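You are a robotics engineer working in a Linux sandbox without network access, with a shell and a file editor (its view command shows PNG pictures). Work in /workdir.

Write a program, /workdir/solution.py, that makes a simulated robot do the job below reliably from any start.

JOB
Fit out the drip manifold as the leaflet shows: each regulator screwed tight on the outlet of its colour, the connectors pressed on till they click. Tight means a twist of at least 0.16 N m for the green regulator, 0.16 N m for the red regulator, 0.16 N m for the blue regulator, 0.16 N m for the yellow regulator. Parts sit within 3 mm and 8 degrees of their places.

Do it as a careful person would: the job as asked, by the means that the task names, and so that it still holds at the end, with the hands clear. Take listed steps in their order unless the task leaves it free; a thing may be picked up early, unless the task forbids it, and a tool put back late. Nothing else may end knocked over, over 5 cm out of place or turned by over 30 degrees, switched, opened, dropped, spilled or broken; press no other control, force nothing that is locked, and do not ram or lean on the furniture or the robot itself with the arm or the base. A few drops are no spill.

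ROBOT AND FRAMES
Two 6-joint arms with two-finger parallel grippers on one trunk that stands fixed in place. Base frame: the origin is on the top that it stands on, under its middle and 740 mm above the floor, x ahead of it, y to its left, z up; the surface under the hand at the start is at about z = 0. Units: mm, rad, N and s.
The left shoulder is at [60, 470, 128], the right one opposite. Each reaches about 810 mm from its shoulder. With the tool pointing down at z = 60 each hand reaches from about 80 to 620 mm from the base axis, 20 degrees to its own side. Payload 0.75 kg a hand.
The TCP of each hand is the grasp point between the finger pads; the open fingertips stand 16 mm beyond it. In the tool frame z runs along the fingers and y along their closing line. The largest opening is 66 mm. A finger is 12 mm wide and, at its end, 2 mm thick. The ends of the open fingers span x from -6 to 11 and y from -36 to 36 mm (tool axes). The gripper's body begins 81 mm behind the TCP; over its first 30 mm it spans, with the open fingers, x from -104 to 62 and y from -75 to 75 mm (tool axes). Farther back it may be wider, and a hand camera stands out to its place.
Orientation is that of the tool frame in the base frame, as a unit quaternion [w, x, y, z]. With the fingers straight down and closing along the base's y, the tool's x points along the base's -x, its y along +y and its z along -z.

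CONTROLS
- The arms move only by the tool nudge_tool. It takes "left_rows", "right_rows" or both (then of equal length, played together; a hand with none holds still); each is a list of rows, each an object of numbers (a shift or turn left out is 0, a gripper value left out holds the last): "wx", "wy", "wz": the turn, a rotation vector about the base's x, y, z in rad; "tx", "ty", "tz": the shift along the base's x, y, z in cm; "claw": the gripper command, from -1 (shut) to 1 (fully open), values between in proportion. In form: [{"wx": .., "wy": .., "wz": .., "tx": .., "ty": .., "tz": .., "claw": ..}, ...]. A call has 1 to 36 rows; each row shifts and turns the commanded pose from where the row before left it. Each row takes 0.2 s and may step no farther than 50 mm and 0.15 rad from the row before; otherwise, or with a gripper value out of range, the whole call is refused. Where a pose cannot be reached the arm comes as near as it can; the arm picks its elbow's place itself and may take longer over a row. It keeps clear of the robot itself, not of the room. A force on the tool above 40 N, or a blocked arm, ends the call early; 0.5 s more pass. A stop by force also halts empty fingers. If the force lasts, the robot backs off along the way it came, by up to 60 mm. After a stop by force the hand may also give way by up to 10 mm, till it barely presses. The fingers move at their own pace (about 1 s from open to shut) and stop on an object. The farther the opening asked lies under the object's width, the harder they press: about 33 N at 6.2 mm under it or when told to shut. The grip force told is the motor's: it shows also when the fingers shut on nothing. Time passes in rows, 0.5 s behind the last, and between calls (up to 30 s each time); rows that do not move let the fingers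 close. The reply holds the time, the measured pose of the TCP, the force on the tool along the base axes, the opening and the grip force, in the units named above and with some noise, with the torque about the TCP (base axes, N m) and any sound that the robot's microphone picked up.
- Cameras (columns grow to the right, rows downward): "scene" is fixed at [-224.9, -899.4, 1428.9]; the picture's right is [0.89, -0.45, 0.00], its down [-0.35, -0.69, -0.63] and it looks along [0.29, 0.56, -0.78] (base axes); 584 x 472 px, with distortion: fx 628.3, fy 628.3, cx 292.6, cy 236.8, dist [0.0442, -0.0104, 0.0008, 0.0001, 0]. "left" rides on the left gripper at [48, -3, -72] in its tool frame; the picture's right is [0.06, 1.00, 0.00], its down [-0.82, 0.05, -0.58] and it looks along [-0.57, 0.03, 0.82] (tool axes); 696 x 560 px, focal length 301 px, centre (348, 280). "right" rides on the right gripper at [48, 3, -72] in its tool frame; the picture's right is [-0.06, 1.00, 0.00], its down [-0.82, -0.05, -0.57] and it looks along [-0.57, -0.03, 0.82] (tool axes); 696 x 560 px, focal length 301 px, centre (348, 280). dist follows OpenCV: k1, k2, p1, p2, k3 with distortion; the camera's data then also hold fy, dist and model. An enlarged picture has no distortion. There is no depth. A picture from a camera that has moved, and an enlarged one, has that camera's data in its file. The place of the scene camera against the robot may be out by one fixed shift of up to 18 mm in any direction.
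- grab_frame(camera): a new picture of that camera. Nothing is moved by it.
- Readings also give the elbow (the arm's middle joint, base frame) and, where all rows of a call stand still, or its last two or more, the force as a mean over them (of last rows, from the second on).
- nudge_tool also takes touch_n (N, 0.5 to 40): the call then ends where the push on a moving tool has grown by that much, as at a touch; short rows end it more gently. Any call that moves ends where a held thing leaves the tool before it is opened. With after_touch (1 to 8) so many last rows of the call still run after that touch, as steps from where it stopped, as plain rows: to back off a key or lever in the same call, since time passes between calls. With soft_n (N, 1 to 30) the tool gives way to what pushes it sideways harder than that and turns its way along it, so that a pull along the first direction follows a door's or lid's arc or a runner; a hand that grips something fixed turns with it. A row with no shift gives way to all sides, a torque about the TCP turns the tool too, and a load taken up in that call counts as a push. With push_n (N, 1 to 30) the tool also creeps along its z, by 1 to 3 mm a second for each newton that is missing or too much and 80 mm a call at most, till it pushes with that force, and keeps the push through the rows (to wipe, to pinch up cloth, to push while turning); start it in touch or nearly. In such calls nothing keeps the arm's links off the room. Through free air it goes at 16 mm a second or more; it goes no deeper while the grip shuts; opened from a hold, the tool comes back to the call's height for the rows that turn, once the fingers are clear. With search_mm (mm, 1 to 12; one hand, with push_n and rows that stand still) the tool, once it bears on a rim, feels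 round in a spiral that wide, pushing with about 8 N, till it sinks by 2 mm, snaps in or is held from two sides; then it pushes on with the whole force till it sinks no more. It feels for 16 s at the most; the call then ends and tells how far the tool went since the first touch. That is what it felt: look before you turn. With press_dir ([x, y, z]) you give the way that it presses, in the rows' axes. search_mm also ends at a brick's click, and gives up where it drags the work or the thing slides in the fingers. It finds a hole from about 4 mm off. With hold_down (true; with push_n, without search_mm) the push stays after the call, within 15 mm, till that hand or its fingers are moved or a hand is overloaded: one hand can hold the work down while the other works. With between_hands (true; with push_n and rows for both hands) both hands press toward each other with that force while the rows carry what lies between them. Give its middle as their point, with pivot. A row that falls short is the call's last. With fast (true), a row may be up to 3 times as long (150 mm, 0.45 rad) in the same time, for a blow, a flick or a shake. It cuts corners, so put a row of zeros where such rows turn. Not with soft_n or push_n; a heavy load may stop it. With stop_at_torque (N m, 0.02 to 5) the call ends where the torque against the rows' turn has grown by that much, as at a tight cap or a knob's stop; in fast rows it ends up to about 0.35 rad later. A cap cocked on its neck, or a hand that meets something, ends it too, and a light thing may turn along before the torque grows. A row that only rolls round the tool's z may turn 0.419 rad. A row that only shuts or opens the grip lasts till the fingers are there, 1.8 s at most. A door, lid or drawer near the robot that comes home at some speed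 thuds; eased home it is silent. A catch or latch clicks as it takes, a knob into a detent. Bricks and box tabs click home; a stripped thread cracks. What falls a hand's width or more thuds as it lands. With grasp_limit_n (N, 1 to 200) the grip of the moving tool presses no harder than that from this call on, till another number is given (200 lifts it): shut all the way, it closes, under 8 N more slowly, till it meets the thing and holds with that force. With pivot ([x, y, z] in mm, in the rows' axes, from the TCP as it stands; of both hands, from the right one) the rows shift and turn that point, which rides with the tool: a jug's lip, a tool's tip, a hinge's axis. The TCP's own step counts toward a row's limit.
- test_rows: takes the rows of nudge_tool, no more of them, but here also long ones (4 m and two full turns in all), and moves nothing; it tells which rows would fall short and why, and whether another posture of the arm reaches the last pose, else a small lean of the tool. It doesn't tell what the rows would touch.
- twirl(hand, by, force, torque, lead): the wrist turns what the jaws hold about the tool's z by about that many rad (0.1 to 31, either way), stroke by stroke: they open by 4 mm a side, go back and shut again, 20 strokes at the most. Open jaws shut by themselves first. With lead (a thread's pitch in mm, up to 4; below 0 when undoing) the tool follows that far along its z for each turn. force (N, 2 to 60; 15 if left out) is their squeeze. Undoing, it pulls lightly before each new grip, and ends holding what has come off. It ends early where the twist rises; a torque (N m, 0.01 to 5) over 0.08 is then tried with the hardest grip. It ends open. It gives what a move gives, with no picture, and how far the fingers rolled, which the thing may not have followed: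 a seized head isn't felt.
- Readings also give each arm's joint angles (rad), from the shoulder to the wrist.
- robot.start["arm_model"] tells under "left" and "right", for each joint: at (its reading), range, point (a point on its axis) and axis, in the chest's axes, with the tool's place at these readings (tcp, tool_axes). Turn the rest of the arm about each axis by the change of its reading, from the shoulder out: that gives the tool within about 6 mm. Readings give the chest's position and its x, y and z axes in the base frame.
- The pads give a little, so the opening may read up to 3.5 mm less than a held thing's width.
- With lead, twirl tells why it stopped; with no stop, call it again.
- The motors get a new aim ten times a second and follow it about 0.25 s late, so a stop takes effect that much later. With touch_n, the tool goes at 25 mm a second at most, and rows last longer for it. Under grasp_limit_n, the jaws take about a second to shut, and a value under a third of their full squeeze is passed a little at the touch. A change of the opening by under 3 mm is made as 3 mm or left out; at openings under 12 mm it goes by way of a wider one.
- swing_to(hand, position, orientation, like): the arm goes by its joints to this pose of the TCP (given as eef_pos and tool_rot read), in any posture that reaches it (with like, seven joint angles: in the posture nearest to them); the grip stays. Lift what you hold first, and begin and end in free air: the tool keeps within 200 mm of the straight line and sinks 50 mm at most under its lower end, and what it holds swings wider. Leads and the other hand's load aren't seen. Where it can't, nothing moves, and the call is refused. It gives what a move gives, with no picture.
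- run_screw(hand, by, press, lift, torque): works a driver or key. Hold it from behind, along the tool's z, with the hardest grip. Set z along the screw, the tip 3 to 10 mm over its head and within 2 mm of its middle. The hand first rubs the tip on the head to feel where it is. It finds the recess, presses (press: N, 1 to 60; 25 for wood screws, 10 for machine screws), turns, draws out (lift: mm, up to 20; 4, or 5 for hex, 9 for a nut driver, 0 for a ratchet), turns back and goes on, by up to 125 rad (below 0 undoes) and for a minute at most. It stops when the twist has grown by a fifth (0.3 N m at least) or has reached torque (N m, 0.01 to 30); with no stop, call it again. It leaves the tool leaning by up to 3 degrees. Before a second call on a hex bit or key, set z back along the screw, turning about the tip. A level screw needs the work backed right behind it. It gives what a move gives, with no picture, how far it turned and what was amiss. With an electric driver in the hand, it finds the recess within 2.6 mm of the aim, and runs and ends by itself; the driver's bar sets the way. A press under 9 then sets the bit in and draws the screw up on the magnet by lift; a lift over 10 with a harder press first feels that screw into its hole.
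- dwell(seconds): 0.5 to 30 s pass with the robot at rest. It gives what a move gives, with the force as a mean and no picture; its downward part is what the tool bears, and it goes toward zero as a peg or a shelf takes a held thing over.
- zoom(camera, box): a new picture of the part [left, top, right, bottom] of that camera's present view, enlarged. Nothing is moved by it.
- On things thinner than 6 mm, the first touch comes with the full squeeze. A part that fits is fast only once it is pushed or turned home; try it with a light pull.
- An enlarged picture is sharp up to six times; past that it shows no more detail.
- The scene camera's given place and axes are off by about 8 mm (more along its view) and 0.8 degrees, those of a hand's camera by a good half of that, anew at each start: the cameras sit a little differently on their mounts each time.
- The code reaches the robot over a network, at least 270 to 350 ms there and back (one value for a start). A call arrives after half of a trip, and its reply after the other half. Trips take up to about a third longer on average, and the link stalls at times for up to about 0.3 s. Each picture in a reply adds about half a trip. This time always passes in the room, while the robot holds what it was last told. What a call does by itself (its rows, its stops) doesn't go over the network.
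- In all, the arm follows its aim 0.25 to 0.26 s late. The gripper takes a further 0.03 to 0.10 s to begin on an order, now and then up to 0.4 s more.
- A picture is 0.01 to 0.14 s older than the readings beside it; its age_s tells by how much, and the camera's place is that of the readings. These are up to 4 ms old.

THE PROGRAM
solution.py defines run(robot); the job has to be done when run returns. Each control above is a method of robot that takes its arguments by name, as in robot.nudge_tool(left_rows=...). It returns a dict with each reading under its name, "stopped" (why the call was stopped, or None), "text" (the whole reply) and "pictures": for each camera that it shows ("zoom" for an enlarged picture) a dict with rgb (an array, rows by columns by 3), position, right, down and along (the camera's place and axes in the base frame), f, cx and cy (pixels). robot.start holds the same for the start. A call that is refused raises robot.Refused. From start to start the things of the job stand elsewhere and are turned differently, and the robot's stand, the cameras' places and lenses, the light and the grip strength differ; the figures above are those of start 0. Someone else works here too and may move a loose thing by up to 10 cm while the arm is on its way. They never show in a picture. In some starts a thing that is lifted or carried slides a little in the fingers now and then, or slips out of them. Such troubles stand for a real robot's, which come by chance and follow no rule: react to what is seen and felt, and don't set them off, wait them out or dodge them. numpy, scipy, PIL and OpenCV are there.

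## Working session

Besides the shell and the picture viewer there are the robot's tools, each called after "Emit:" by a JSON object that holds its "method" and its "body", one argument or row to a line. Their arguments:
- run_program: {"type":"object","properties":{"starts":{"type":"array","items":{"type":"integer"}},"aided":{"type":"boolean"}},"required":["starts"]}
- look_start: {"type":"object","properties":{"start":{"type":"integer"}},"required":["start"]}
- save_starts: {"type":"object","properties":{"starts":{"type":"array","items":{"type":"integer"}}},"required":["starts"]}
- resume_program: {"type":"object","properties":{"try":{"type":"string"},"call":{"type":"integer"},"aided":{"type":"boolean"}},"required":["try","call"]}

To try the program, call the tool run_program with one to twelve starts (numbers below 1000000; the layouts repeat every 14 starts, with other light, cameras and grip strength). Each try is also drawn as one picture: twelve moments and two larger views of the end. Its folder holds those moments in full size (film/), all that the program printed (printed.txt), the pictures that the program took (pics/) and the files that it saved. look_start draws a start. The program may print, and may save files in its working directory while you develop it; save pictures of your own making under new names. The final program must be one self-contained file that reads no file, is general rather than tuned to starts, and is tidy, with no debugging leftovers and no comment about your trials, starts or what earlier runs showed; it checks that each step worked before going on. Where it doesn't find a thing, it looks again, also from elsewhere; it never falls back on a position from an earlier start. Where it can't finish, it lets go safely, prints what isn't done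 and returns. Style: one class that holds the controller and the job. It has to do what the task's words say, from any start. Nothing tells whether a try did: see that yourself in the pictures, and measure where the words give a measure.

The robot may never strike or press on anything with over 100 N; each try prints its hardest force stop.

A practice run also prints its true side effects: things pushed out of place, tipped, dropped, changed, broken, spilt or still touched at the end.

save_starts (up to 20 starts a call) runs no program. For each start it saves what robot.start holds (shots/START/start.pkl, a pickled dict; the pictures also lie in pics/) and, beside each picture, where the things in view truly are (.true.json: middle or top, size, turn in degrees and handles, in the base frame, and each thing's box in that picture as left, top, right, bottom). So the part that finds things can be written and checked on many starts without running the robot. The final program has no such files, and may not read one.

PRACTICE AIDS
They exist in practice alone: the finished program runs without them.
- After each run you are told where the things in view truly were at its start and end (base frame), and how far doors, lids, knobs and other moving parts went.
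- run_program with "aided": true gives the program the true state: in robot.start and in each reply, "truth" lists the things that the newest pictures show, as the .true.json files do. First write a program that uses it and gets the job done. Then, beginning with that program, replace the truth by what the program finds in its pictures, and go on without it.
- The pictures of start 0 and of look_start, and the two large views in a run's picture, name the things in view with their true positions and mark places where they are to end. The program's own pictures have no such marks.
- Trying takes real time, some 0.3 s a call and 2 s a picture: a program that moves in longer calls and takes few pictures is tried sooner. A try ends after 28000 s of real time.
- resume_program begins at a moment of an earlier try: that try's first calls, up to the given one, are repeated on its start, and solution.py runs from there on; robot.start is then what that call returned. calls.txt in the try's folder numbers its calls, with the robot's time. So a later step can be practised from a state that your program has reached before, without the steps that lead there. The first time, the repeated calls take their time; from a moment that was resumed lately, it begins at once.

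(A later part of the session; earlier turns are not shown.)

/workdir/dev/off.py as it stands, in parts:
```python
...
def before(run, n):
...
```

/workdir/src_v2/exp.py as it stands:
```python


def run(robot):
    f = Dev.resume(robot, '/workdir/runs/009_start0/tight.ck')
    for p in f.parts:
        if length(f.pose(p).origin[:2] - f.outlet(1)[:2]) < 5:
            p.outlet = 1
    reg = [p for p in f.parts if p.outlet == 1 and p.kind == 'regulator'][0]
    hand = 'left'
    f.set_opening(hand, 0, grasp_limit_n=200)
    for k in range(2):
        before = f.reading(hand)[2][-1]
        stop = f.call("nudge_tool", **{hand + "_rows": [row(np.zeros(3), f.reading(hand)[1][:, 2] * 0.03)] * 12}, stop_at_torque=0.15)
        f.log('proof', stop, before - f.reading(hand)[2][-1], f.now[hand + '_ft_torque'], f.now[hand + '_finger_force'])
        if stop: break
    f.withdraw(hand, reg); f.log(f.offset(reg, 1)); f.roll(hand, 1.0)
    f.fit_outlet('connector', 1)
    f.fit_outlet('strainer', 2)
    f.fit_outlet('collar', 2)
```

```bash
cd /workdir; sed -n 420,506p src/c_est.py; cat src/d_move.py
```

```text
        for low, high in [PIPE] + labels:
            box = np.array(np.meshgrid(*zip(low, high))).reshape(3, -1).T
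            hulls.append(hull_pixels(camera, frame.origin + box @ frame.axes.T))
        for side in (1, -1):
            corners = (FINGER_CORNERS + [0, view.gap / 2, 0]) * [1, side, 1]
            hulls.append(hull_pixels(camera, tool.origin + corners @ tool.axes.T))
        for hull in hulls:
            cv2.fillConvexPoly(free, hull, 0)
        return free

    def ground(self, view, place, radius):
        """The height of what a thing stands on, and how doubtful that is."""
        frame = self.pose(self.manifold)
        x, y, _ = (place - frame.origin) @ frame.axes
        if PLATE[0][0] < x < PLATE[1][0] and PLATE[0][1] < y < PLATE[1][1]:
            return BOARD + PLATE[1][2], 4.0
        ring = np.r_[place[:2], BOARD / 2] + radius * circle(24)
        wood = sample(self.masks(view)["wood"].astype(np.float32), project(self.camera(view), ring[None])[0])
        return (BOARD if wood.mean() > 0.3 else 0.0), (0.1 if abs(wood.mean() - 0.45) > 0.35 else 3.0)

    def missing(self):
        return [part for part in self.parts if not part.known]

    def silhouette(self, camera, solid, rows, margin=0.0):
        """The pixels round a body of these (radius, height) rows at a solid's pose."""
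        rings = [circle(12) * (radius + margin) + UP * z for radius, z in rows[:, :2]]
        return hull_pixels(camera, solid.origin + np.concatenate(rings) @ solid.axes.T)

    def colour_of(self, view, regulator):
        """The colour that a regulator shows most of, its nipple with the red ring aside."""
        camera, pose, rows = self.camera(view), self.pose(regulator), regulator.shape.rows
        body = np.zeros(view.size[::-1], np.uint8)
        cv2.fillConvexPoly(body, self.silhouette(camera, pose, rows[rows[:, 0] > 10]), 1)
        cv2.fillConvexPoly(body, self.silhouette(camera, pose, rows[rows[:, 1] > 55], 2), 0)
        return max(COLOURS, key=lambda colour: self.masks(view)[colour][body > 0].sum())

    def try_patch(self, view, part, pixel, free):
        """See whether a patch is this part, standing or lying, and make sure in an enlarged picture."""
        camera, before = self.camera(view), (self.state, self.cov)
        height, radius = part.shape.height, part.shape.radius
        floor, doubt = self.ground(view, cast(camera, pixel[None], BOARD + radius)[0], radius + 14)
        foot = cast(camera, pixel[None], floor + 0.6 * height)[0] - 0.6 * height * UP
        centre = cast(camera, pixel[None], floor + radius)[0]
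        lying = [(centre - 0.6 * height * way, between(UP, way)) for way in circle(16)]

        def fits(picture):
            self.state, self.cov = before
            self.put(part, foot, EYE, [7, 7, doubt, 0.001, 0.001, 0.001])
            self.fit_from(picture, part, lying, [7, 7, 1 + doubt, 0.015, 0.015, 0.2], 0.2)
            axis = project(camera, np.linspace(self.middle(part, 0), self.middle(part, 1), 9))[0]
            self.log('   patch', part.kind, part.colour, pixel, '%.2f %.2f' % (part.match, sample(free, axis[None]).mean()), self.pose(part).origin, self.pose(part).axes[:, 2], doubt)
            return (part.match > FOUND_MATCH and sample(free, axis[None]).mean() > 0.75
                    and (part.kind != "regulator" or self.colour_of(view, part) == part.colour))

        if not (fits(view) and fits(self.picture(view.hand, self.middle(part), 3.0))):
            self.state, self.cov = before
            part.known = False

    def find_parts(self, view):
        """Try the picture's unexplained patches for the missing parts whose colours they show."""
        camera, free = self.camera(view), self.unexplained(view)
        per_mm = camera.f / camera.eye[2]
        for pixel in busy_pixels(view.image, free, 27 * per_mm)[:20]:
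            x, y, _ = cast(camera, pixel[None], BOARD)[0] - self.chest
            if not (20 < x < 540 and abs(y) < 520 and np.hypot(x, y) > POLE):
                continue
            window = pixel + per_mm * np.mgrid[-20:21, -20:21].T
            shown = {colour: sample(mask * free, window).sum() for colour, mask in self.masks(view).items()}
            sorts = {(part.kind, part.colour): part for part in self.missing()}
            for part in sorted(sorts.values(), key=lambda part: -shown[part.colour]):
                if shown[part.colour] > 25 and sample(free, pixel[None, None]):
                    self.try_patch(view, part, pixel, free)
                    if part.known:
                        free = self.unexplained(view)

    def middle(self, part, share=0.5):
        pose = self.pose(part)
        return pose.origin + pose.axes[:, 2] * share * part.shape.height

    def take_stock(self, view):
        """Fit all that the picture shows, forget loose parts that are gone, and look for the missing."""
        self.fit(view, self.landmarks())
        for part in self.parts:
            if part.outlet is None and not part.hand and part.shown > 0.4 and part.match < 0.25:
                part.known &= project(self.camera(view), self.middle(part))[0][1] > 0.62 * view.size[1]
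        if self.missing():
            self.find_parts(view)


    # ---- moving ----

    def nudge(self, hand, rows, **options):
        """Play rows, keeping track of the orientation told; tells why they stopped short, if so."""
        arm = self.arms[hand]
        self.now = self.robot.nudge_tool(**{hand + "_rows": rows}, **options)
        for step in rows:
            arm.told = turn([step.get(key, 0.0) for key in ("wx", "wy", "wz")]) @ arm.told
        if self.now["stopped"] or length(rotvec(arm.told @ self.reading(hand)[1].T)) > 0.2:
            arm.told = self.reading(hand)[1]
        if arm.held and "snap" in (self.now.get("heard") or ""):
            arm.held.clicked = True
        return self.now["stopped"]

    def play(self, hand, rows):
        for first in range(0, len(rows), 36):
            if self.nudge(hand, rows[first:first + 36]):
                raise Mishap(self.now["stopped"].split(";")[0])

    def posture(self, hand, origin, axes):
        """What the arm has to read for the tool truly to be at this pose, and how much that strains it."""
        model = self.arms[hand].model
        joints = self.reading(hand)[2]
        for _ in range(30):
            chain = forward(model, joints, self.chest)
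            bend, shift, _ = self.bend(hand, chain)
            position, rot = (origin - shift) @ bend, bend.T @ axes
            error = np.r_[(position - chain.tcp) / 200, rotvec(rot @ chain.rot.T)]
            if length(error) < 2e-3:
                break
            rates = np.r_[np.cross(chain.axes, chain.tcp - chain.points).T / 200, chain.axes.T]
            step = np.linalg.solve(rates.T @ rates + 0.002 * np.eye(6), rates.T @ error)
            joints = joints + step * min(1, 0.5 / abs(step).max())
        joints[-1] = (joints[-1] + np.pi) % (2 * np.pi) - np.pi
        low, high = np.array(model["range"])[JOINTS].T
        low[3:5], high[3] = (-1.7, 0.4), 1.7      # a straight wrist would swing the forearm round
        overturned = np.maximum(np.maximum(low - joints, joints - high) + 0.2, 0).sum()
        stretch = length(position - WRIST * rot[:, 2] - self.chest - model["point"][1])
        return Record(position=position, rot=rot, joints=joints, stretch=stretch,
                      strain=max(stretch - STRETCH, 0) + 100 * (overturned + length(error)))

    def glide(self, hand, poses, pace=30.0, opening=None):
        """Move the tool through these true poses, by so many mm a row."""
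        position, rot, _ = self.reading(hand)
        rows = []
        for pose in poses:
            goal = self.posture(hand, *pose)
            shift, spin = goal.position - position, rotvec(goal.rot @ rot.T)
            count = int(max(length(shift) / pace, length(spin) / 0.14)) + 1
            rows += [row(shift / count, spin / count)] * count
            position, rot = goal.position, goal.rot
        if opening is not None:
            rows[0] = dict(rows[0], claw=claw(opening))
        self.play(hand, rows)

    def rolled(self, hand):
        """The reading of the wrist's last joint, counted about the tool's z."""
        _, rot, joints = self.reading(hand)
        return joints[-1] * np.sign(forward(self.arms[hand].model, joints, self.chest).axes[-1] @ rot[:, 2])

    def roll_rows(self, hand, angle, step=0.145, lead=0.0):
        """Rows that turn the wrist's last joint alone, and follow a thread of this pitch."""
        count, axis = int(abs(angle) / step) + 1, self.arms[hand].told[:, 2]
        return [row(axis * angle / count * lead / (2 * np.pi), axis * angle / count)] * count

    def set_opening(self, hand, opening, **options):
        self.nudge(hand, [{"claw": claw(opening)}], **options)

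    def miss(self, hand, point, goal):
        """From a point that rides on the tool to its goal."""
        tool = self.tool(hand)
        return goal - tool.origin - tool.axes @ point

    def bears(self, hand):
        """Whether the tool bore on something as it last sank."""
        pushes = self.arms[hand].pushes
        return self.now[hand + "_contact_force"][2] > np.median(pushes[-40:]) + TOUCH

    def sink(self, hand, point, goal, axes, step):
        """Bring a point on the tool straight over its goal and a step down.

        It never goes up, for the joints have play and the tool would jump.
        """
        above = -self.miss(hand, point, goal)[2]
        step = np.clip(step, 0, max(above + 0.5, 0))
        self.glide(hand, [(goal + UP * (above - step) - axes @ point, axes)], max(3, step / 3))
        self.arms[hand].pushes.append(self.now[hand + "_contact_force"][2])

    def approach(self, hand, point, goal, axes, share):
        self.sink(hand, point, goal, axes, share * (-self.miss(hand, point, goal)[2] - 1))

    def close_in(self, hand, point, goal, axes, aside):
        """Sink toward the goal till the point is just over it, and no farther off than aside."""
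        for _ in range(8):
            miss = self.miss(hand, point, goal)
            if length(miss[:2]) < aside and miss[2] > -8 or self.bears(hand):
                return
            self.approach(hand, point, goal, axes, 0.4)

    def lower(self, hand, point, goal, axes, step=5.0):
        """Sink the point to its goal, or till the tool bears on something; tells how far it is short."""
        for _ in range(16):
            if self.miss(hand, point, goal)[2] > -0.7 or self.bears(hand):
                break
            self.sink(hand, point, goal, axes, step)
        return -self.miss(hand, point, goal)[2]

    def rise(self, hand, height):
        """Go straight up till the TCP is at about this height, drawing in where the arm is too short."""
        tool = self.tool(hand)
        for extra in (10, 3):
            if self.tool(hand).origin[2] < height - 6:
                goal = np.r_[tool.origin[:2], height + extra]
                midway = (self.tool(hand).origin + goal) / 2
                self.glide(hand, [(self.within_reach(hand, place, tool.axes), tool.axes)
                                  for place in (midway, goal)], 15)

    def within_reach(self, hand, place, axes):
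        """The place, or else the nearest one at its height that the arm reaches."""
        inward = self.chest + self.arms[hand].model["point"][1] - place
        excess = self.posture(hand, place, axes).stretch - STRETCH - 10
        return place + unit(inward * [1, 1, 0]) * 1.1 * max(excess, 0)

    def obstacles(self, but=None):
        """Upright cylinders (x, y, radius, top) round all that stands on the table."""
        cylinders = [(*self.chest[:2], POLE, 70.0)]
        for solid in self.solids():
            if solid.thing is not but:
                tilt = length(solid.axes[:2, 2])
                for height in np.linspace(0, solid.shape.height, 2 + int(4 * tilt)):
                    centre = solid.origin + solid.axes[:, 2] * height
                    cylinders.append((*centre[:2], solid.shape.radius, centre[2] + solid.shape.radius * tilt))
        if self.manifold.known:
            frame = self.pose(self.manifold)
            for y in np.linspace(-170, 170, 18):
                for x, radius, top in ((0, 24, 62), (-45, 17, 19), (30, 17, 19)):
                    centre = frame.origin + frame.axes @ [x, y, top]
                    cylinders.append((*centre[:2], radius, centre[2]))
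        return np.array(cylinders)

    def clearance(self, origin, axes, opening, but=None):
        """How far the gripper would stay from everything, there and on its way down to there."""
        fingers = [(x, side * (opening / 2 + 2 + 0.46 * up), TIP - up) for side in (1, -1)
                   for up in (0, 10, 20, 35, 50, 70) for x in (-2 - 0.37 * up, 3, 9 + 0.19 * up)]
        body = origin + GRIPPER_BODY @ axes.T
        points = np.r_[origin + np.array(fingers) @ axes.T, body]
        cylinders = np.r_[self.obstacles(but), [(*self.chest[:2], 35.0, 1000.0)]]
        aside = np.linalg.norm(points[:, None, :2] - cylinders[:, :2], axis=2) - cylinders[:, 2]
        return min(np.maximum(aside, points[:, 2:] - cylinders[:, 3]).min(), body[:, 2].min() - BOARD + 4,
                   self.pose(self.manifold).origin[0] + BEYOND - body[:, 0].max())

    def easiest(self, options, opening, but=None):
        """Of these ways to bring a point on the tool to a goal, the one with most room and least strain."""
        best = None
        for option in sorted(options, key=lambda option: option.cost):
            if best and best.merit >= 20 - option.cost:
                break
            origin = option.goal - option.axes @ option.point
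            option.room = min(self.clearance(origin, option.axes, opening, but), 20)
            option.merit = option.room - option.cost
            if best is None or option.merit > best.merit:
                strain = max(self.posture(option.hand, origin + up * UP, option.axes).strain for up in (0, 40))
                option.room, option.merit = option.room - strain, option.merit - strain
                best = option if best is None or option.merit > best.merit else best
        return best

    def overhang(self, hand):
        """How far the fingers, or what they hold, reach from the TCP."""
        held = self.arms[hand].held
        return max(TIP, length(self.tool(hand).origin - self.pose(held).origin) if held else 0)

    def travel(self, hand, origin, axes, opening=None):
        """Go up, across above all that is in the way, and down to this pose."""
        here, arm = self.tool(hand), self.arms[hand]
        cylinders, way = self.obstacles(), origin[:2] - here.origin[:2]
        along = np.clip((cylinders[:, :2] - here.origin[:2]) @ way / max(way @ way, 1), 0, 1)
        aside = np.linalg.norm(here.origin[:2] + along[:, None] * way - cylinders[:, :2], axis=1) - cylinders[:, 2]
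        breadth = 45 if max(here.axes[2, 2], axes[2, 2]) < -0.95 else 140
        top = max(BOARD + SHAPES["regulator"].height, (cylinders[:, 3] - 1.5 * np.maximum(aside - breadth, 0)).max())
        height = top + self.overhang(hand) + 22
        self.rise(hand, height)
        poses = [(self.within_reach(hand, np.r_[origin[:2], max(origin[2], height)], axes), axes)]
        joints = np.array([self.reading(hand)[2], self.posture(hand, *poses[0]).joints])
        if abs(joints[1] - joints[0]).max() > 1.8:
            midway = (self.tool(hand).origin + poses[0][0]) / 2
            poses.insert(0, (midway, forward(arm.model, joints.mean(0), self.chest).rot))
        self.glide(hand, poses, 30 if arm.held else 45, opening)
        if length(poses[-1][0] - origin) > 3:
            self.glide(hand, [(origin, axes)], 15)

    def park(self, hand):
        place = np.array([230.0, 380.0 * HANDS[hand], 220.0])
        if length(self.tool(hand).origin - place) > 60:
            self.travel(hand, place, downward(0))

    def go_and_look(self, hand, x, y, z, yaw):
        """Take the hand to a viewpoint, given for the left one and mirrored for the right."""
        self.park(OTHER[hand])
        self.travel(hand, np.array([x, y * HANDS[hand], z], float), downward(yaw * HANDS[hand]), 66)
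        return self.picture(hand)

    def survey(self):
        """Calibrate both arms on the manifold, and find the parts."""
        sightings = []
        for hand in HANDS:
            calibrated, found = False, 0
            for viewpoint in MANIFOLD_VIEWS:
                view = self.go_and_look(hand, *viewpoint)
                calibrated = calibrated or self.calibrate_mount(view)
                marks = self.find_marks(view)
                if marks and (not sightings or marks.colours == sightings[0].colours):
                    sightings.append(marks)
                    found += 1
                if found >= 3 and calibrated:
                    break
            if not (found and calibrated):
                raise Unfinished("the %s hand's camera doesn't find the manifold" % hand)
        self.fit_marks(sightings)
        for marks in sightings:
            self.fit(marks.view, [self.manifold])
        for hand in reversed(HANDS):
            for viewpoint in TABLE_VIEWS:
                self.take_stock(self.go_and_look(hand, *viewpoint))

    def inspect_outlet(self, hand, part, index):
        """Look for a part on an outlet, at any height from home to barely on."""
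        kind = KINDS[part.kind]
        heights = np.linspace(kind.seat, kind.mouth, 5)
        poses = [(self.outlet(index) + height * UP, EYE) for height in heights]
        return self.inspect(hand, part, poses, [1, 1, 2, 0.03, 0.03, 0.001])

    def search(self, part):
        """Look for a missing part where it was last, and then farther and farther from there."""
        part.searches += 1
        last = self.pose(part).origin
        index = min(range(len(OUTLETS)), key=lambda index: length(self.outlet(index) - last))
        spots = [last[:2] - [30, 0]] + sorted(SEARCH_SPOTS, key=lambda spot: length(spot - last[:2]))
        for number, (x, y) in enumerate(spots):
            hand = "left" if y > 0 else "right"
            self.take_stock(self.go_and_look(hand, np.clip(x, 140, 410), np.clip(abs(y), 110, 400), 230, 0))
            if not part.known and number < 3 and length((self.outlet(index) - last)[:2]) < 50:
                self.put(part, self.outlet(index) + KINDS[part.kind].rest * UP, EYE, [1, 1, 2, 0.03, 0.03, 0.001])
                part.known = self.is_next(part, index) and self.inspect_outlet(hand, part, index)
            if part.known:
                return
```

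```bash
cd /workdir; cat src/e_job.py
```

```text
    # ---- taking a part ----

    def stands(self, part):
        return self.pose(part).axes[2, 2] > 0.85

    def overreach(self, hand, part, index):
        """Above 0 where an outlet is too far for this hand, and nearer to the other."""
        kind = KINDS[part.kind]
        wrist = self.outlet(index) + (kind.mouth + kind.tips + TIP + WRIST + 25) * UP - self.chest
        own, other = (length(wrist - self.arms[side].model["point"][1]) for side in (hand, OTHER[hand]))
        return own - max(STRETCH, other)

    def grips(self, hand, part):
        """The ways to grip a part: along its axis or, where it lies, best leaning toward its top."""
        kind, pose = KINDS[part.kind], self.pose(part)
        axis = pose.axes[:, 2]
        if self.stands(part):
            point = np.array([kind.offset, 0, TIP + kind.tips])
            return [Record(hand=hand, point=point, goal=pose.origin, cost=3 * abs(yaw),
                           axes=between(UP, axis) @ downward(yaw)) for yaw in YAWS]
        point = np.array([3.0, 0, TIP - part.shape.radius / 2])
        goal, heading = pose.origin + max(kind.tips, 7) * axis, np.arctan2(axis[1], axis[0])
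        return [Record(hand=hand, point=point, goal=goal, cost=cost,
                       axes=turn(lean * unit(np.cross(UP, axis))) @ downward(heading + yaw))
                for lean, yaw, cost in ((LEAN, 0, 0), (0, 0, 15), (0, np.pi, 16))]

    def best_grip(self, part, index):
        """The easiest grip on a part, by the nearer hand unless only the other reaches the outlet."""
        options = []
        for hand, side in HANDS.items():
            for option in self.grips(hand, part):
                option.cost += 6 * (self.overreach(hand, part, index) > 0) - side * self.outlet(index)[1] / 100
                options.append(option)
        return self.easiest(options, KINDS[part.kind].width + 22, part)

    def same_grip(self, grip, part):
        """That grip, on the part as it is now believed to be."""
        return min(self.grips(grip.hand, part), key=lambda option: length(option.axes - grip.axes))

    def level_with(self, part, grip):
        """The goal of a grip, raised till the fingertips are level with the top of the part."""
        pose = self.pose(part)
        top = pose.origin[2] + max(0, part.shape.height * pose.axes[2, 2]) + part.shape.radius * length(pose.axes[:2, 2])
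        return grip.goal + UP * (top - (grip.goal + grip.axes @ (TIP * UP - grip.point))[2])

    def make_out(self, hand, part):
        """Fit a loose part in an enlarged picture; one that lies is tried either way round."""
        pose = self.pose(part)
        if self.stands(part):
            seen = self.inspect(hand, part)
        else:
            reverse = self.middle(part, 1), pose.axes @ POINTING_DOWN
            seen = self.inspect(hand, part, [reverse], [2, 2, 1, 0.04, 0.04, 0.05], favour=0)
        if not seen:
            part.known = False
            raise Mishap("the %s isn't where it was" % part.kind)

    def hover(self, part, index):
        """Bring a hand over a part till a look from there bears out the grip chosen; gives that."""
        opening = KINDS[part.kind].width + 22
        for _ in range(3):
            grip = self.best_grip(part, index)
            if grip.room < -10:
                raise Unfinished("the hands can't get at the %s" % part.kind)
            self.park(OTHER[grip.hand])
            self.travel(grip.hand, self.level_with(part, grip) + 32 * UP - grip.axes @ grip.point, grip.axes, opening)
            self.doubt(part, [2, 2, 0, 0, 0, 0])
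            self.take_stock(self.picture(grip.hand))
            if part.match < GOOD_MATCH or not self.stands(part):
                self.make_out(grip.hand, part)
            same = self.same_grip(grip, part)
            room = self.clearance(same.goal - same.axes @ same.point, same.axes, opening, part)
            if length(same.goal - grip.goal) < 15 and length(same.axes - grip.axes) < 0.4 and room > min(8, grip.room - 3):
                return same
        raise Mishap("the %s doesn't stay put" % part.kind)

    def pick(self, part, index):
        """Come down round a part and grip it."""
        grip = self.hover(part, index)
        hand = grip.hand
        self.approach(hand, grip.point, self.level_with(part, grip), grip.axes, 0.55)
        self.doubt(part, [0.5, 0.5, 0, 0, 0, 0])
        self.make_out(hand, part)
        grip, before = self.same_grip(grip, part), grip
        if length(grip.axes - before.axes) > 0.4:
            raise Mishap("the %s lies otherwise than it seemed" % part.kind)
        level = self.level_with(part, grip)
        self.close_in(hand, grip.point, level, grip.axes, 3)
        if level[2] > grip.goal[2] + 15:
            self.lower(hand, grip.point, grip.goal + 10 * UP, grip.axes, 12)
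        self.close_in(hand, grip.point, grip.goal, grip.axes, 1.0)
        if self.lower(hand, grip.point, grip.goal, grip.axes) > 3:
            raise Mishap("the fingers don't get down to the %s" % part.kind)
        self.grasp(hand, part)

    def shut(self, hand, part, squeeze):
        """Shut the fingers on a part; tells whether they stop at about its width."""
        width = KINDS[part.kind].width
        for _ in range(3):
            self.set_opening(hand, 0, grasp_limit_n=squeeze)
            if self.gap(hand) < width + 4:
                break
        return 0.6 * width < self.gap(hand) < width + 4

    def grasp(self, hand, part):
        arm, pose = self.arms[hand], self.pose(part)
        if not self.shut(hand, part, KINDS[part.kind].squeeze):
            part.known = False
            raise Mishap("the fingers don't hold the %s" % part.kind)
        tool = self.tool(hand)
        centred = pose.origin - tool.axes[:, 1] * ((pose.origin - tool.origin) @ tool.axes[:, 1])
        part.hand, arm.held, arm.tries = hand, part, 0
        self.put(part, centred, pose.axes, [1, 0.7, 1, 0.02, 0.03, 0.001])

    # ---- carrying it ----

    def check_hold(self, hand, doubt):
        """See how the held part sits in the fingers now: it may have slid or tipped."""
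        part, tool = self.arms[hand].held, self.tool(hand)
        if self.gap(hand) < 6:
            raise Mishap("the %s has left the fingers" % part.kind)
        pose, pads = self.pose(part), tool.origin + 0.8 * TIP * tool.axes[:, 2]
        tips = [turn(angle * tool.axes[:, 1]) for angle in (0, 0.15, -0.15, 0.3, -0.3, 0.5, -0.5)]
        poses = [(pads + tip @ (pose.origin - pads) - slide * UP, tip @ pose.axes)
                 for tip in tips for slide in (-5, 0, 4, 8, 13)]
        self.doubt(part, doubt * np.array([0.7, 0.2, 0.7, 0.005, 0.02, 0]))
        self.inspect(hand, part, poses, [2, 0.7, 2, 0.03, 0.07, 0.001])

    def carried(self, hand, axes, way):
        """The held part's foot in the tool's frame, and the nearest orientation that points it this way.

        A collar needn't be quite upright where that takes a great lean: it falls flat by itself.
        """
        part = self.arms[hand].held
        lean = rotvec(between(axes @ self.tool(hand).axes.T @ self.pose(part).axes[:, 2], way))
        if part.kind == "collar" and way is UP and length(lean) > 0.45:
            lean = 0.45 * unit(lean)
        return self.state[part.slot][:3].copy(), turn(lean) @ axes

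    def slant(self, hand):
        """The angle between the held part's axis and the tool's."""
        return np.arccos(np.clip(-self.tool(hand).axes[:, 2] @ self.pose(self.arms[hand].held).axes[:, 2], -1, 1))

    def line_up(self, hand, goal, base, way, aside):
        """Bring the held part's foot just over the goal, which each look may correct."""
        point, axes = self.carried(hand, base, way)
        self.travel(hand, goal() + 32 * UP - axes @ point, axes)
        for doubt, share in ((1.5, 0.5), (0.5, 0)):
            slant = self.slant(hand)
            self.check_hold(hand, doubt)
            if abs(self.slant(hand) - slant) > 0.2:
                raise Mishap("the %s has tipped in the fingers" % self.arms[hand].held.kind)
            point, axes = self.carried(hand, base, way)
            if share:
                self.approach(hand, point, goal(), axes, share)
        self.close_in(hand, point, goal(), axes, aside)
        return point, axes

    def release(self, hand):
        """Count the held part as being left where it is."""
        part = self.arms[hand].held
        pose = self.pose(part)
        part.hand = self.arms[hand].held = None
        self.put(part, pose.origin, pose.axes, [1, 1, 1.5, 0.03, 0.03, 0.001])

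    def withdraw(self, hand, part):
        """Open the fingers and lift them off the part."""
        self.set_opening(hand, KINDS[part.kind].width + 24)
        self.rise(hand, self.middle(part, 1)[2] + part.shape.radius * (not self.stands(part)) + TIP + 15)

    def set_down(self, hand):
        """Stand the held part on the table where both hands reach it; or, where it is held crosswise,
        lay it down so that it can be taken with a lean."""
        part, side = self.arms[hand].held, HANDS[hand]
        if self.slant(hand) < np.pi / 2 - LEAN + 0.25:
            way, height, across = UP, 0.0, (0, 30, -30, 60, -60, 130 * side, 200 * side)
        else:
            way, height, across = -side * EYE[1], part.shape.radius, (230 * side, 290 * side, 350 * side)
        options = []
        for yaw in YAWS:
            point, axes = self.carried(hand, downward(yaw), way)
            options += [Record(hand=hand, point=point, axes=axes, base=downward(yaw), cost=3 * abs(yaw) + number,
                               goal=np.array([self.pose(self.manifold).origin[0] - 138, y, height]))
                        for number, y in enumerate(across)]
        spot = self.easiest(options, KINDS[part.kind].width + 24)
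        self.park(OTHER[hand])
        point, axes = self.line_up(hand, lambda: spot.goal, spot.base, way, 4)
        self.lower(hand, point, spot.goal - UP, axes, 4)
        self.release(hand)
        self.put(part, np.r_[self.pose(part).origin[:2], height], between(UP, way),
                 [1.5, 1.5, 0.5, 0.001, 0.001, 0.001] if way is UP else [4, 2, 1, 0.04, 0.04, 0.1])
        self.withdraw(hand, part)
        self.make_out(hand, part)

    # ---- fitting it ----

    def offset(self, part, index):
        """How far a part is beside an outlet's axis and above its seat there, and its tilt."""
        pose = self.pose(part)
        offset = pose.origin - self.outlet(index)
        return length(offset[:2]), offset[2] - KINDS[part.kind].seat, np.arccos(min(1, pose.axes[2, 2]))

    def is_on(self, part, index, leeway):
        aside, above, tilt = self.offset(part, index)
        return aside < 3.5 and -4 < above < leeway and tilt < 0.17

    def is_next(self, part, index):
        """Whether this outlet is ready for the part."""
        fitted = sum(other.outlet == index for other in self.parts)
        colour = KINDS[part.kind].colour or self.outlet_colours[index]
        return part.outlet is None and fitted == list(KINDS).index(part.kind) and part.colour == colour

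    def settle(self, part, index):
        """Count a part as fitted; from now on it rides on the manifold."""
        part.outlet = index
        self.put(part, self.outlet(index) + KINDS[part.kind].seat * UP, EYE, [0.6, 0.6, 0.7, 0.015, 0.015, 0.001])

    def centre_on(self, hand, part):
        """Set the open fingers square round a part that stands on an outlet."""
        kind, tool = KINDS[part.kind], self.tool(hand)
        point, axes = np.array([0, 0, TIP + kind.tips]), between(tool.axes[:, 2], -UP) @ tool.axes
        foot = self.pose(part).origin
        for _ in range(4):
            miss = self.miss(hand, point, foot)
            if abs(miss[2]) > 4:
                self.glide(hand, [(foot - axes @ point, axes)], 4)
            elif length(miss[:2]) > 1.2 or length(self.tool(hand).axes[:2, 2]) > 0.025:
                self.sink(hand, point, foot, axes, 0)

    def stroke(self, hand, part, way):
        """Turn a regulator on (way 1) or off (-1) as far as the wrist goes; tells whether it got tight."""
        self.set_opening(hand, KINDS[part.kind].width + 14)
        self.play(hand, self.roll_rows(hand, -way * STROKE - self.rolled(hand)))
        self.doubt(self.manifold, [0.3, 0.3, 0, 0, 0, 0.002])
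        self.doubt(part, [0.5, 0.5, 1.5, 0.01, 0.01, 0])
        self.inspect(hand, part)
        self.centre_on(hand, part)
        if not self.shut(hand, part, 10 if way > 0 else 200):
            raise Mishap("the fingers don't hold the regulator")
        if way < 0:
            self.play(hand, self.roll_rows(hand, -2 * STROKE, lead=PITCH))
        elif self.nudge(hand, self.roll_rows(hand, 2 * STROKE - 0.4, lead=PITCH), stop_at_torque=SNUG):
            self.set_opening(hand, 0, grasp_limit_n=200)
            rows = self.roll_rows(hand, min(1.0, STROKE - self.rolled(hand)), 0.03, PITCH)
            return "torque" in (self.nudge(hand, rows, stop_at_torque=TIGHT) or "")
        return False

    def screw(self, hand, part, index):
        """Screw on a regulator that stands on its thread; one that jams too high is backed off."""
        turned = 0
        for _ in range(18):
            turned += 1
            if self.stroke(hand, part, 1):
                self.set_opening(hand, KINDS[part.kind].width + 14)
                self.inspect_outlet(hand, part, index)
                if self.is_on(part, index, KINDS[part.kind].leeway):
                    return True
                for _ in range(min(turned, 6)):
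                    self.stroke(hand, part, -1)
                turned = 0
        return False

    def press(self, hand):
        """Push the held connector home; tells whether it has clicked."""
        part = self.arms[hand].held
        for force in (26, 30, 30):
            if not part.clicked:
                self.nudge(hand, [{"tz": 0.0}] * 8, push_n=force, press_dir=(-UP).tolist())
        return part.clicked

    def fasten(self, hand, index):
        """Make fast the held part, which is on an outlet, let go and see that it sits."""
        part = self.arms[hand].held
        if part.kind == "connector" and not self.press(hand):
            raise Mishap("the connector doesn't click")
        if part.kind == "regulator":
            self.nudge(hand, [{"tz": -0.2}] * 4, touch_n=3)
        self.release(hand)
        fast = part.kind != "regulator" or self.screw(hand, part, index)
        self.withdraw(hand, part)
        seen = self.inspect_outlet(hand, part, index)
        self.log('RESULT', part.kind, index, np.array(self.offset(part, index)) * [1, 1, 57.3], '%.2f' % part.match, fast)
        if part.clicked or fast and (self.is_on(part, index, KINDS[part.kind].leeway) if seen else part.kind != "collar"):
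            self.settle(part, index)
        else:
            part.known = seen
            raise Mishap("the %s doesn't sit on its outlet" % part.kind)

    def mount(self, hand, index):
        """Put the held part on an outlet."""
        kind = KINDS[self.arms[hand].held.kind]
        self.arms[hand].tries += 1
        self.park(OTHER[hand])
        point, axes = self.line_up(hand, lambda: self.outlet(index) + kind.mouth * UP, downward(0), UP, 0.8)
        short = self.lower(hand, point, self.outlet(index) + kind.rest * UP, axes)
        self.log('lowered', short, self.miss(hand, point, self.outlet(index)))
        if short > (kind.mouth - kind.rest) / 2:
            raise Mishap("the %s doesn't go onto its outlet" % self.arms[hand].held.kind)
        self.fasten(hand, index)

    # ---- the job ----

    def choose(self, index):
        """The next part for this outlet: one in a hand, or else the nearest; the missing are sought first."""
        if not any(arm.held for arm in self.arms.values()):
            for part in self.parts:
                if not part.known and part.searches < 2:
                    self.search(part)
                if part.known:
                    part.searches = 0
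        parts = [part for part in self.parts if part.known and self.is_next(part, index)]
        if not parts:
            raise Mishap("the part for it isn't to be found")
        return min(parts, key=lambda part: (not part.hand, length(self.pose(part).origin - self.outlet(index))))

    def advance(self, part, index):
        """Take a part one step nearer to sitting on its outlet."""
        kind = KINDS[part.kind]
        if not part.hand:
            if part.clicked or part.kind in ("strainer", "collar") and self.is_on(part, index, kind.leeway):
                return self.settle(part, index)
            in_place = part.kind in ("regulator", "connector") and self.is_on(part, index, kind.rest - kind.seat + 4)
            self.pick(part, index)
            if in_place:
                return self.fasten(part.hand, index)
        if self.overreach(part.hand, part, index) > 0 or self.slant(part.hand) > 0.25 or self.arms[part.hand].tries > 1:
            return self.set_down(part.hand)
        return self.mount(part.hand, index)

    def recover(self):
        """After a mishap: see whether a held part is still held, and get the hands clear."""
        self.now = self.robot.dwell(seconds=1.5)
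        for hand, arm in self.arms.items():
            part = arm.held
            if part and (self.gap(hand) < 6 or part.clicked):
                self.release(hand)
                part.known = part.clicked
            if not arm.held and self.gap(hand) < 45:
                self.set_opening(hand, 50)
            for _ in range(2):
                with suppress(Mishap):
                    self.rise(hand, 200)

    def fit_outlet(self, index):
        """Put the next part on an outlet."""
        reason = "it takes too many tries"
        for _ in range(10):
            self.save('step%d_%d' % (index, self.robot.n))
            try:
                part = self.choose(index)
                self.advance(part, index)
                if part.outlet is not None:
                    return
            except Mishap as mishap:
                reason = str(mishap)
                self.log('MISHAP', mishap)
                self.save('mishap_%d' % self.robot.n)
                self.recover()
        raise Unfinished(reason)

    def put_away(self):
        """Set down what the hands still hold."""
        for hand, arm in self.arms.items():
            for _ in range(3):
                try:
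                    if arm.held:
                        self.set_down(hand)
                except Mishap:
                    self.recover()

    def work(self):
        self.survey()
        outlets = sorted(range(len(OUTLETS)), key=lambda index: abs(self.outlet(index)[1] - self.chest[1]))
        for kind in KINDS:
            for index in list(outlets):
                try:
                    self.fit_outlet(index)
                except Unfinished as reason:
                    print("Not done: the %s outlet, from its %s on: %s." % (self.outlet_colours[index], kind, reason))
                    outlets.remove(index)
                    self.put_away()
        for hand in HANDS:
            self.park(hand)
```

```bash
cd /workdir; cat src/z_dev.py src/full.py src/exp.py dev/off.py dev/t9.py dev/lg.sh dev/mm.py dev/sub.py; ls runs | tail -30; df -h /workdir | tail -1
```

```text
# ======== development harness ========
import os, pickle, time, sys
np.set_printoptions(precision=2, suppress=True, linewidth=170)
cv2.setNumThreads(1)


LOG = open('log.txt', 'a')


class Tap:
    def __init__(self, robot):
        self._r = robot; self.start = robot.start; self.Refused = robot.Refused; self.n = 0
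        self._f = open('tape.pkl', 'wb'); self._dump('start', {}, robot.start)

    def _dump(self, name, kw, reply):
        slim = dict(reply) if isinstance(reply, dict) else reply
        if isinstance(slim, dict) and 'pictures' in slim:
            slim['pictures'] = {k: {**v, 'rgb': cv2.imencode('.png', v['rgb'], [cv2.IMWRITE_PNG_COMPRESSION, 1])[1]} for k, v in slim['pictures'].items()}
        pickle.dump((name, kw, slim), self._f); self._f.flush()

    def __getattr__(self, name):
        def call(**kw):
            self.n += 1
            try:
                reply = getattr(self._r, name)(**kw)
            except self.Refused as e:
                self._dump(name, kw, str(e)); print('REFUSED', self.n, name, e); raise
            self._dump(name, kw, reply)
            return reply
        return call


class Dev(ManifoldFitter):
    OVERLAY = True
    def __init__(self, robot):
        pickle.dump(robot.start, open('start.pk', 'wb')); super().__init__(Tap(robot))

    def log(self, *a):
        print('[%d %.0f]' % (self.robot.n, self.now['t']), *a, file=LOG, flush=True)

    def fit(self, view, things):
        t = time.process_time(); contours = super().fit(view, things); t = time.process_time() - t
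        if len(things) == 1 and things[0] is not self.manifold:
            self.log('   try', things[0].kind, things[0].colour, '%.2f' % things[0].match, self.pose(things[0]).origin)
        else:
            self.log('  fit', view.hand, ' '.join('%s%.2f' % (c.thing.kind[:3] if c.thing else 'fin', c.match) for c in contours), 'cpu %.2f' % t)
        if self.OVERLAY:
            cam = self.camera(view); im = view.__dict__.setdefault('drawn', view.rgb.copy())
            for c in contours:
                for u in self.edge_term(cam, c).pixels[::2]:
                    cv2.circle(im, tuple(np.round(u * 16).astype(int)), 12, (0, 255, 255) if c.match > GOOD_MATCH else (255, 0, 255), -1, cv2.LINE_AA, 4)
            os.makedirs('ov', exist_ok=True); cv2.imwrite('ov/%04d.jpg' % self.robot.n, im[..., ::-1])
        return contours

    def save(self, name):
        pickle.dump((self.robot.n, {k: v for k, v in vars(self).items() if k != 'robot'}), open(name + '.ck', 'wb'))
        self.log('checkpoint', name)

    @classmethod
    def resume(cls, robot, path):
        self = cls.__new__(cls); n, d, start = (*pickle.load(open(path, 'rb')), None)[:3]; vars(self).update(d)
        if 'left_eef_pos' in robot.start: self.now = robot.start
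        self.robot = Tap(robot); self.robot.n = n; open('first.txt', 'w').write(str(n))
        self.robot.start = pickle.load(open(os.path.dirname(path) + '/start.pk', 'rb')); pickle.dump(self.robot.start, open('start.pk', 'wb'))
        for p in self.parts: p.shape = SHAPES[p.kind]
        for p in self.robot.start['pictures'].values():
            if p['rgb'].ndim < 3: p['rgb'] = cv2.imdecode(p['rgb'], 1)
        return self

    def glide(self, hand, poses, pace=30.0, opening=None):
        a = poses[-1][0] - self.tool(hand).origin
        try:
            super().glide(hand, poses, pace, opening)
        finally:
            tool = self.tool(hand)
            self.log('    glide', hand[0], a, '->', poses[-1][0] - tool.origin, rotvec(poses[-1][1] @ tool.axes.T) * 57.3, 'F', self.now[hand + '_contact_force'], self.now['stopped'] or '')

    def nudge(self, hand, rows, **kw):
        before = self.reading(hand); tool = self.tool(hand); rolled = self.rolled(hand)
        stop = super().nudge(hand, rows, **kw)
        extra = {k: v for k, v in self.now.items() if v and not k.startswith(('left', 'right', 'chest', 'text', 'pictures', 'stop')) and k != 't'}
        if extra or stop: self.log('  NOTE', extra, (stop or '')[:90])
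        if kw.keys() & {'stop_at_torque', 'push_n', 'touch_n'} or (len(rows) > 3 and abs(rows[0].get('wz', 0)) > 0.02 and not rows[0].get('tx')):
            now = self.tool(hand)
            self.log('    nudge', hand[0], kw, 'roll %.2f>%.2f' % (rolled, self.rolled(hand)), 'moved', now.origin - tool.origin, 'tilt', now.axes[:2, 2] * 57.3,
                     'F', self.now[hand + '_contact_force'], 'T', self.now[hand + '_ft_torque'][2], 'gap', self.gap(hand))
        return stop

    def set_opening(self, hand, opening, **kw):
        super().set_opening(hand, opening, **kw)
        self.log('    grip', hand[0], opening, '->', self.gap(hand), self.now[hand + '_finger_force'])

    def check_hold(self, hand, doubt):
        p = self.arms[hand].held
        try:
            super().check_hold(hand, doubt)
        finally:
            self.log('  hold', self.state[p.slot][:3], (self.tool(hand).axes.T @ self.pose(p).axes)[:2, 2] * 57.3, 'gap', self.gap(hand), '%.2f' % p.match)

    def best_grip(self, part, index):
        t = time.process_time(); g = super().best_grip(part, index)
        self.log('  best grip', g.hand, 'x', g.axes[:, 0], 'room %.1f cost %.1f cpu %.2f' % (g.room, g.cost, time.process_time() - t))
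        return g

    def pick(self, part, index):
        self.log('PICK', part.kind, part.colour, self.pose(part).origin, self.pose(part).axes[:, 2], 'for', index)
        super().pick(part, index)
        self.log('  picked', part.hand, self.state[part.slot][:3], (self.tool(part.hand).axes.T @ self.pose(part).axes)[:2, 2] * 57.3)

    def mount(self, hand, index):
        self.log('MOUNT', hand, index, self.outlet(index))
        super().mount(hand, index)

    def set_down(self, hand):
        self.log('SET DOWN', hand, 'slant %.2f' % self.slant(hand))
        super().set_down(hand)

    def search(self, part):
        self.log('SEARCH', part.kind, part.colour, self.pose(part).origin)
        super().search(part)
        self.log('  searched', part.known, self.pose(part).origin, self.pose(part).axes[:, 2])

    def centre_on(self, hand, part):
        index = min(range(4), key=lambda i: length(self.outlet(i) - self.pose(part).origin))
        self.log('  stroke', np.array(self.offset(part, index)) * [1, 1, 57.3], '%.2f' % part.match, 'miss', self.miss(hand, np.array([0, 0, TIP + 31]), self.pose(part).origin), self.tool(hand).axes[:2, 2] * 57.3)
        super().centre_on(hand, part)

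    def report(self):
        for h in HANDS: print(h, self.state[self.arms[h].slot] * np.r_[[57.3] * 8, [1] * 6, [57.3] * 3, 1, 1, 1, [57.3] * 3])
        M = self.pose(self.manifold); print('manifold', M.origin, rotvec(M.axes), self.outlet_colours)
        for p in self.parts: print(p.kind, p.colour, p.known, (self.pose(p).origin - M.origin) @ M.axes + [280, 0, 9], '%.1f' % np.degrees(np.arccos(min(1, self.pose(p).axes[2, 2]))))

    def nearest(self, kind, place, colour=None):
        return min((p for p in self.parts if p.kind == kind and p.known and p.outlet is None and colour in (None, p.colour)), key=lambda p: length(self.pose(p).origin - place))


def run(robot):
    f = Dev(robot)
    try:
        f.work()
    finally:
        print('fitted', sum(p.outlet is not None for p in f.parts))


def run(robot):
    start = int(os.getcwd().split('start')[-1])
    f = Dev(robot)
    f.survey()
    outlets = sorted(range(4), key=lambda index: abs(f.outlet(index)[1]))
    index = {11: 3, 12: 0, 13: outlets[0]}[start]
    for kind in KINDS:
        if start == 13 and kind == 'connector':
            reg = [p for p in f.parts if p.outlet == index and p.kind == 'regulator'][0]
            reg.outlet = None; f.put(reg, f.outlet(index) + 9.5 * UP, EYE, [.6, .6, .7, .015, .015, .001])
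            f.pick(reg, index); hand = reg.hand; f.release(hand); f.set_opening(hand, 0, grasp_limit_n=200)
            for k in range(14):
                f.nudge(hand, f.roll_rows(hand, 0.05, 0.02), stop_at_torque=3)
                f.log('strip', f.rolled(hand), rotvec(f.arms[hand].told @ f.reading(hand)[1].T)[2], f.now[hand + '_ft_torque'], f.now.get('heard'))
            f.withdraw(hand, reg)
            break
        f.fit_outlet(index)
    print('fitted', sum(p.outlet is not None for p in f.parts))
"""Offline access: load the controller's code and replay pictures from a tape."""
import pickle, os, sys
sys.path.insert(0, '/workdir/dev')
os.makedirs('/tmp/off', exist_ok=True); os.chdir('/tmp/off')
exec(''.join(open('/workdir/src/' + f).read() for f in ('a_head.py', 'b_geom.py', 'c_est.py', 'd_move.py', 'e_job.py', 'z_dev.py')))
from mont import mont
def tape(d, upto=10**9):
    d = d if d.startswith('/') else '/workdir/runs/' + d
    n = int(open(d + '/first.txt').read()) if os.path.exists(d + '/first.txt') else 0
    f = open(d + '/tape.pkl', 'rb'); out = {}
    while n <= upto:
        try: out[n] = pickle.load(f)
        except EOFError: break
        n += 1
    return out
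def decoded(r):
    r = dict(r); r['pictures'] = {k: {**v, 'rgb': cv2.imdecode(v['rgb'], 1) if v['rgb'].ndim < 3 else v['rgb']} for k, v in r.get('pictures', {}).items()}
    return r
class Fake:
    def __init__(self, start): self.start = start; self.n = 0; self.reply = None
    def grab_frame(self, **k): return self.reply
    zoom = grab_frame
class Off(Dev):
    OVERLAY = False
    def __init__(self, start): ManifoldFitter.__init__(self, Fake(start))
    def log(self, *a):
        if getattr(self, 'verbose', 0): print(*a)
    def view(self, T, n):
        name, kw, r = T[n]
        self.now = next(T[k][2] for k in range(n, -1, -1) if k in T and isinstance(T[k][2], dict) and 'left_eef_pos' in T[k][2])
        self.robot.reply = decoded(r); self.robot.n = n
        return self.picture(kw['camera'], None if name == 'grab_frame' else np.array([280., 0, 60]))
    def draw(self, view, contours, im=None):
        cam = self.camera(view); im = view.rgb.copy() if im is None else im
        for c in contours:
            for u in self.edge_term(cam, c).pixels:
                cv2.circle(im, tuple(np.round(u * 16).astype(int)), 10, (0, 255, 255) if getattr(c, 'match', 1) > GOOD_MATCH else (255, 0, 255), -1, cv2.LINE_AA, 4)
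        return im
def load(run, name):
    import glob
    path = glob.glob('/workdir/runs/%s/%s.ck' % (run, name))[0]
    f = Off.__new__(Off); n, d = pickle.load(open(path, 'rb'))[:2]; vars(f).update(d)
    f.robot = Fake(pickle.load(open(os.path.dirname(path) + '/start.pk', 'rb'))); f.robot.n = n
    for p in f.parts: p.shape = SHAPES[p.kind]
    return f
def pics(T, hand=None):
    return [n for n, (name, kw, r) in T.items() if name in ('grab_frame', 'zoom') and hand in (None, kw['camera'])]
def before(run, n):
    import glob
    names = [os.path.basename(g)[:-3] for g in glob.glob('/workdir/runs/%s/*.ck' % run)]
    name = max((x for x in names if int(x.split('_')[-1]) <= n), key=lambda x: int(x.split('_')[-1]))
    f = load(run, name)
    if run.startswith('011'):
        for p in f.parts:
            if p.outlet is not None:
                i, p.outlet = p.outlet, None; P = f.pose(p); p.outlet = i; f.put(p, P.origin, P.axes, [.6, .6, .7, .015, .015, .001])
    return f
_load = load
def load(run, name):
    f = _load(run, name)
    for p in f.parts + [f.manifold]:
        for k, v in dict(shown=0.0, searches=0, clicked=False).items(): vars(p).setdefault(k, v)
    for h, a in f.arms.items():
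        vars(a).setdefault('told', f.reading(h)[1]); vars(a).setdefault('tries', 0)
    return f
exec(open('/workdir/dev/off.py').read())
cases=[tuple(map(int,a.split(':'))) for a in sys.argv[1:]]
ims=[];T={}
for s,n in cases:
    run='011_start%d'%s
    if s not in T: T={s:tape(run)}
    n=max(k for k in T[s] if k<=n and T[s][k][0]=='grab_frame')
    f=before(run,n)
    for a in f.arms.values(): a.held=None
    for p in f.parts:
        if p.outlet is None: p.known=False; p.hand=None
    v=f.view(T[s],n); f.picture=lambda *a,**k:v
    f.log=lambda *a: print(s,n,*a) if 'patch' in a[0] else None
    t=time.time(); f.take_stock(v); print(s,n,'time %.1f'%(time.time()-t))
    im=f.draw(v,f.contours(v,[p for p in f.parts if p.outlet is None]))
    ims.append(im)
mont(ims,4,'/workdir/pics/a.png',480,cases)
#!/bin/bash
# usage: lg.sh run from to
awk -v a=$2 -v b=$3 '{n=substr($1,2)+0; if ($1 ~ /^\[/ && n>=a && n<=b) print}' /workdir/runs/$1/log.txt | grep -v -E "checkpoint|NOTE [a-z_]* \{'stops so far': '[^']*'\}$" | sed -e 's/  */ /g; s/\[ /[/g; s/ \]/]/g; s/ cpu [0-9.]*//' | cut -c1-${4:-170}
import sys,cv2,glob,os,pickle
sys.path.insert(0,'/workdir/dev')
from mont import mont
# usage: mm.py rundir cols width n1 n2 ...   (n -> overlay, pN -> plain picture from the tape; nearest at or before n)
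d=sys.argv[1]; cols=int(sys.argv[2]); w=int(sys.argv[3]); ims=[]; names=[]
if os.path.exists('/workdir/pics/a.png'): os.remove('/workdir/pics/a.png')
ov=sorted(int(os.path.basename(g)[:-4]) for g in glob.glob(d+'/ov/*.jpg'))
plain={}
if any(a[0]=='p' for a in sys.argv[4:]):
    first=int(open(d+'/first.txt').read()) if os.path.exists(d+'/first.txt') else 0
    f=open(d+'/tape.pkl','rb'); n=first
    while True:
        try: name,kw,r=pickle.load(f)
        except EOFError: break
        if isinstance(r,dict) and r.get('pictures'): plain[n]=list(r['pictures'].values())[0]['rgb']
        n+=1
for a in sys.argv[4:]:
    if a[0]=='p': n=max(k for k in plain if k<=int(a[1:])); ims.append(cv2.imdecode(plain[n],1)); names.append('p%d'%n)
    else: n=max(k for k in ov if k<=int(a)); ims.append(cv2.imread(d+'/ov/%04d.jpg'%n)[...,::-1]); names.append(str(n))
mont(ims,cols,'/workdir/pics/a.png',w,names)
def sub(name, old, new):
    path='/workdir/src/'+name; s=open(path).read(); assert s.count(old)==1,(path,old,s.count(old)); open(path,'w').write(s.replace(old,new))
def swap(name, start, end, new):
    path='/workdir/src/'+name; s=open(path).read(); assert s.count(start)==1,(start,s.count(start)); i=s.index(start); j=s.index(end,i+1) if end else len(s); open(path,'w').write(s[:i]+new+s[j:])
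002_start0
003_start0
004_start0
004_start2
004_start4
004_start7
005_start5
005_start8
006_start8
007_start0
008_start0
009_start0
010_start0
011_start1
011_start10
011_start3
011_start5
011_start6
011_start9
012_start11
012_start12
012_start13
/dev/vda        252G  4.0G   78G   5% /
```

```bash
cd /workdir; python3 - <<'E'
import re
s=open('dev/off.py').read()
s=s.replace("vars(a).setdefault('tries', 0)","vars(a).setdefault('tries', 0); vars(a).setdefault('pushes', [0.0])")
open('dev/off.py','w').write(s)
s=open('dev/t9.py').read()
s=s.replace("run='011_start%d'%s","run=[os.path.basename(g) for g in sorted(__import__('glob').glob('/workdir/runs/*_start%d'%s))][-1]")
s=s.replace("f=before(run,n)","f=before(run,max(n,int(os.environ.get('CK',45))))")
open('dev/t9.py','w').write(s)
E
ls runs/012_start11/*.ck runs/012_start12/*.ck | tr '\n' ' '; time python3 dev/t9.py 12:39 11:39 11:48 11:61 11:80 11:141 12:36 13:39 2>&1 | cut -c1-150
```

```text
runs/012_start11/mishap_119.ck runs/012_start11/mishap_135.ck runs/012_start11/mishap_249.ck runs/012_start11/mishap_254.ck runs/012_start11/step3_121.ck runs/012_start11/step3_138.ck runs/012_start11/step3_216.ck runs/012_start11/step3_251.ck runs/012_start11/step3_256.ck runs/012_start11/step3_267.ck runs/012_start11/step3_298.ck runs/012_start11/step3_326.ck runs/012_start11/step3_356.ck runs/012_start11/step3_431.ck runs/012_start11/step3_49.ck runs/012_start12/step0_165.ck runs/012_start12/step0_242.ck runs/012_start12/step0_272.ck runs/012_start12/step0_346.ck runs/012_start12/step0_375.ck runs/012_start12/step0_48.ck Traceback (most recent call last):
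  File "/workdir/dev/t9.py", line 8, in <module>
    f=before(run,max(n,int(os.environ.get('CK',45))))
  File "<string>", line 51, in before
ValueError: max() iterable argument is empty
real	0m0.945s
user	0m0.764s
sys	0m0.209s
```

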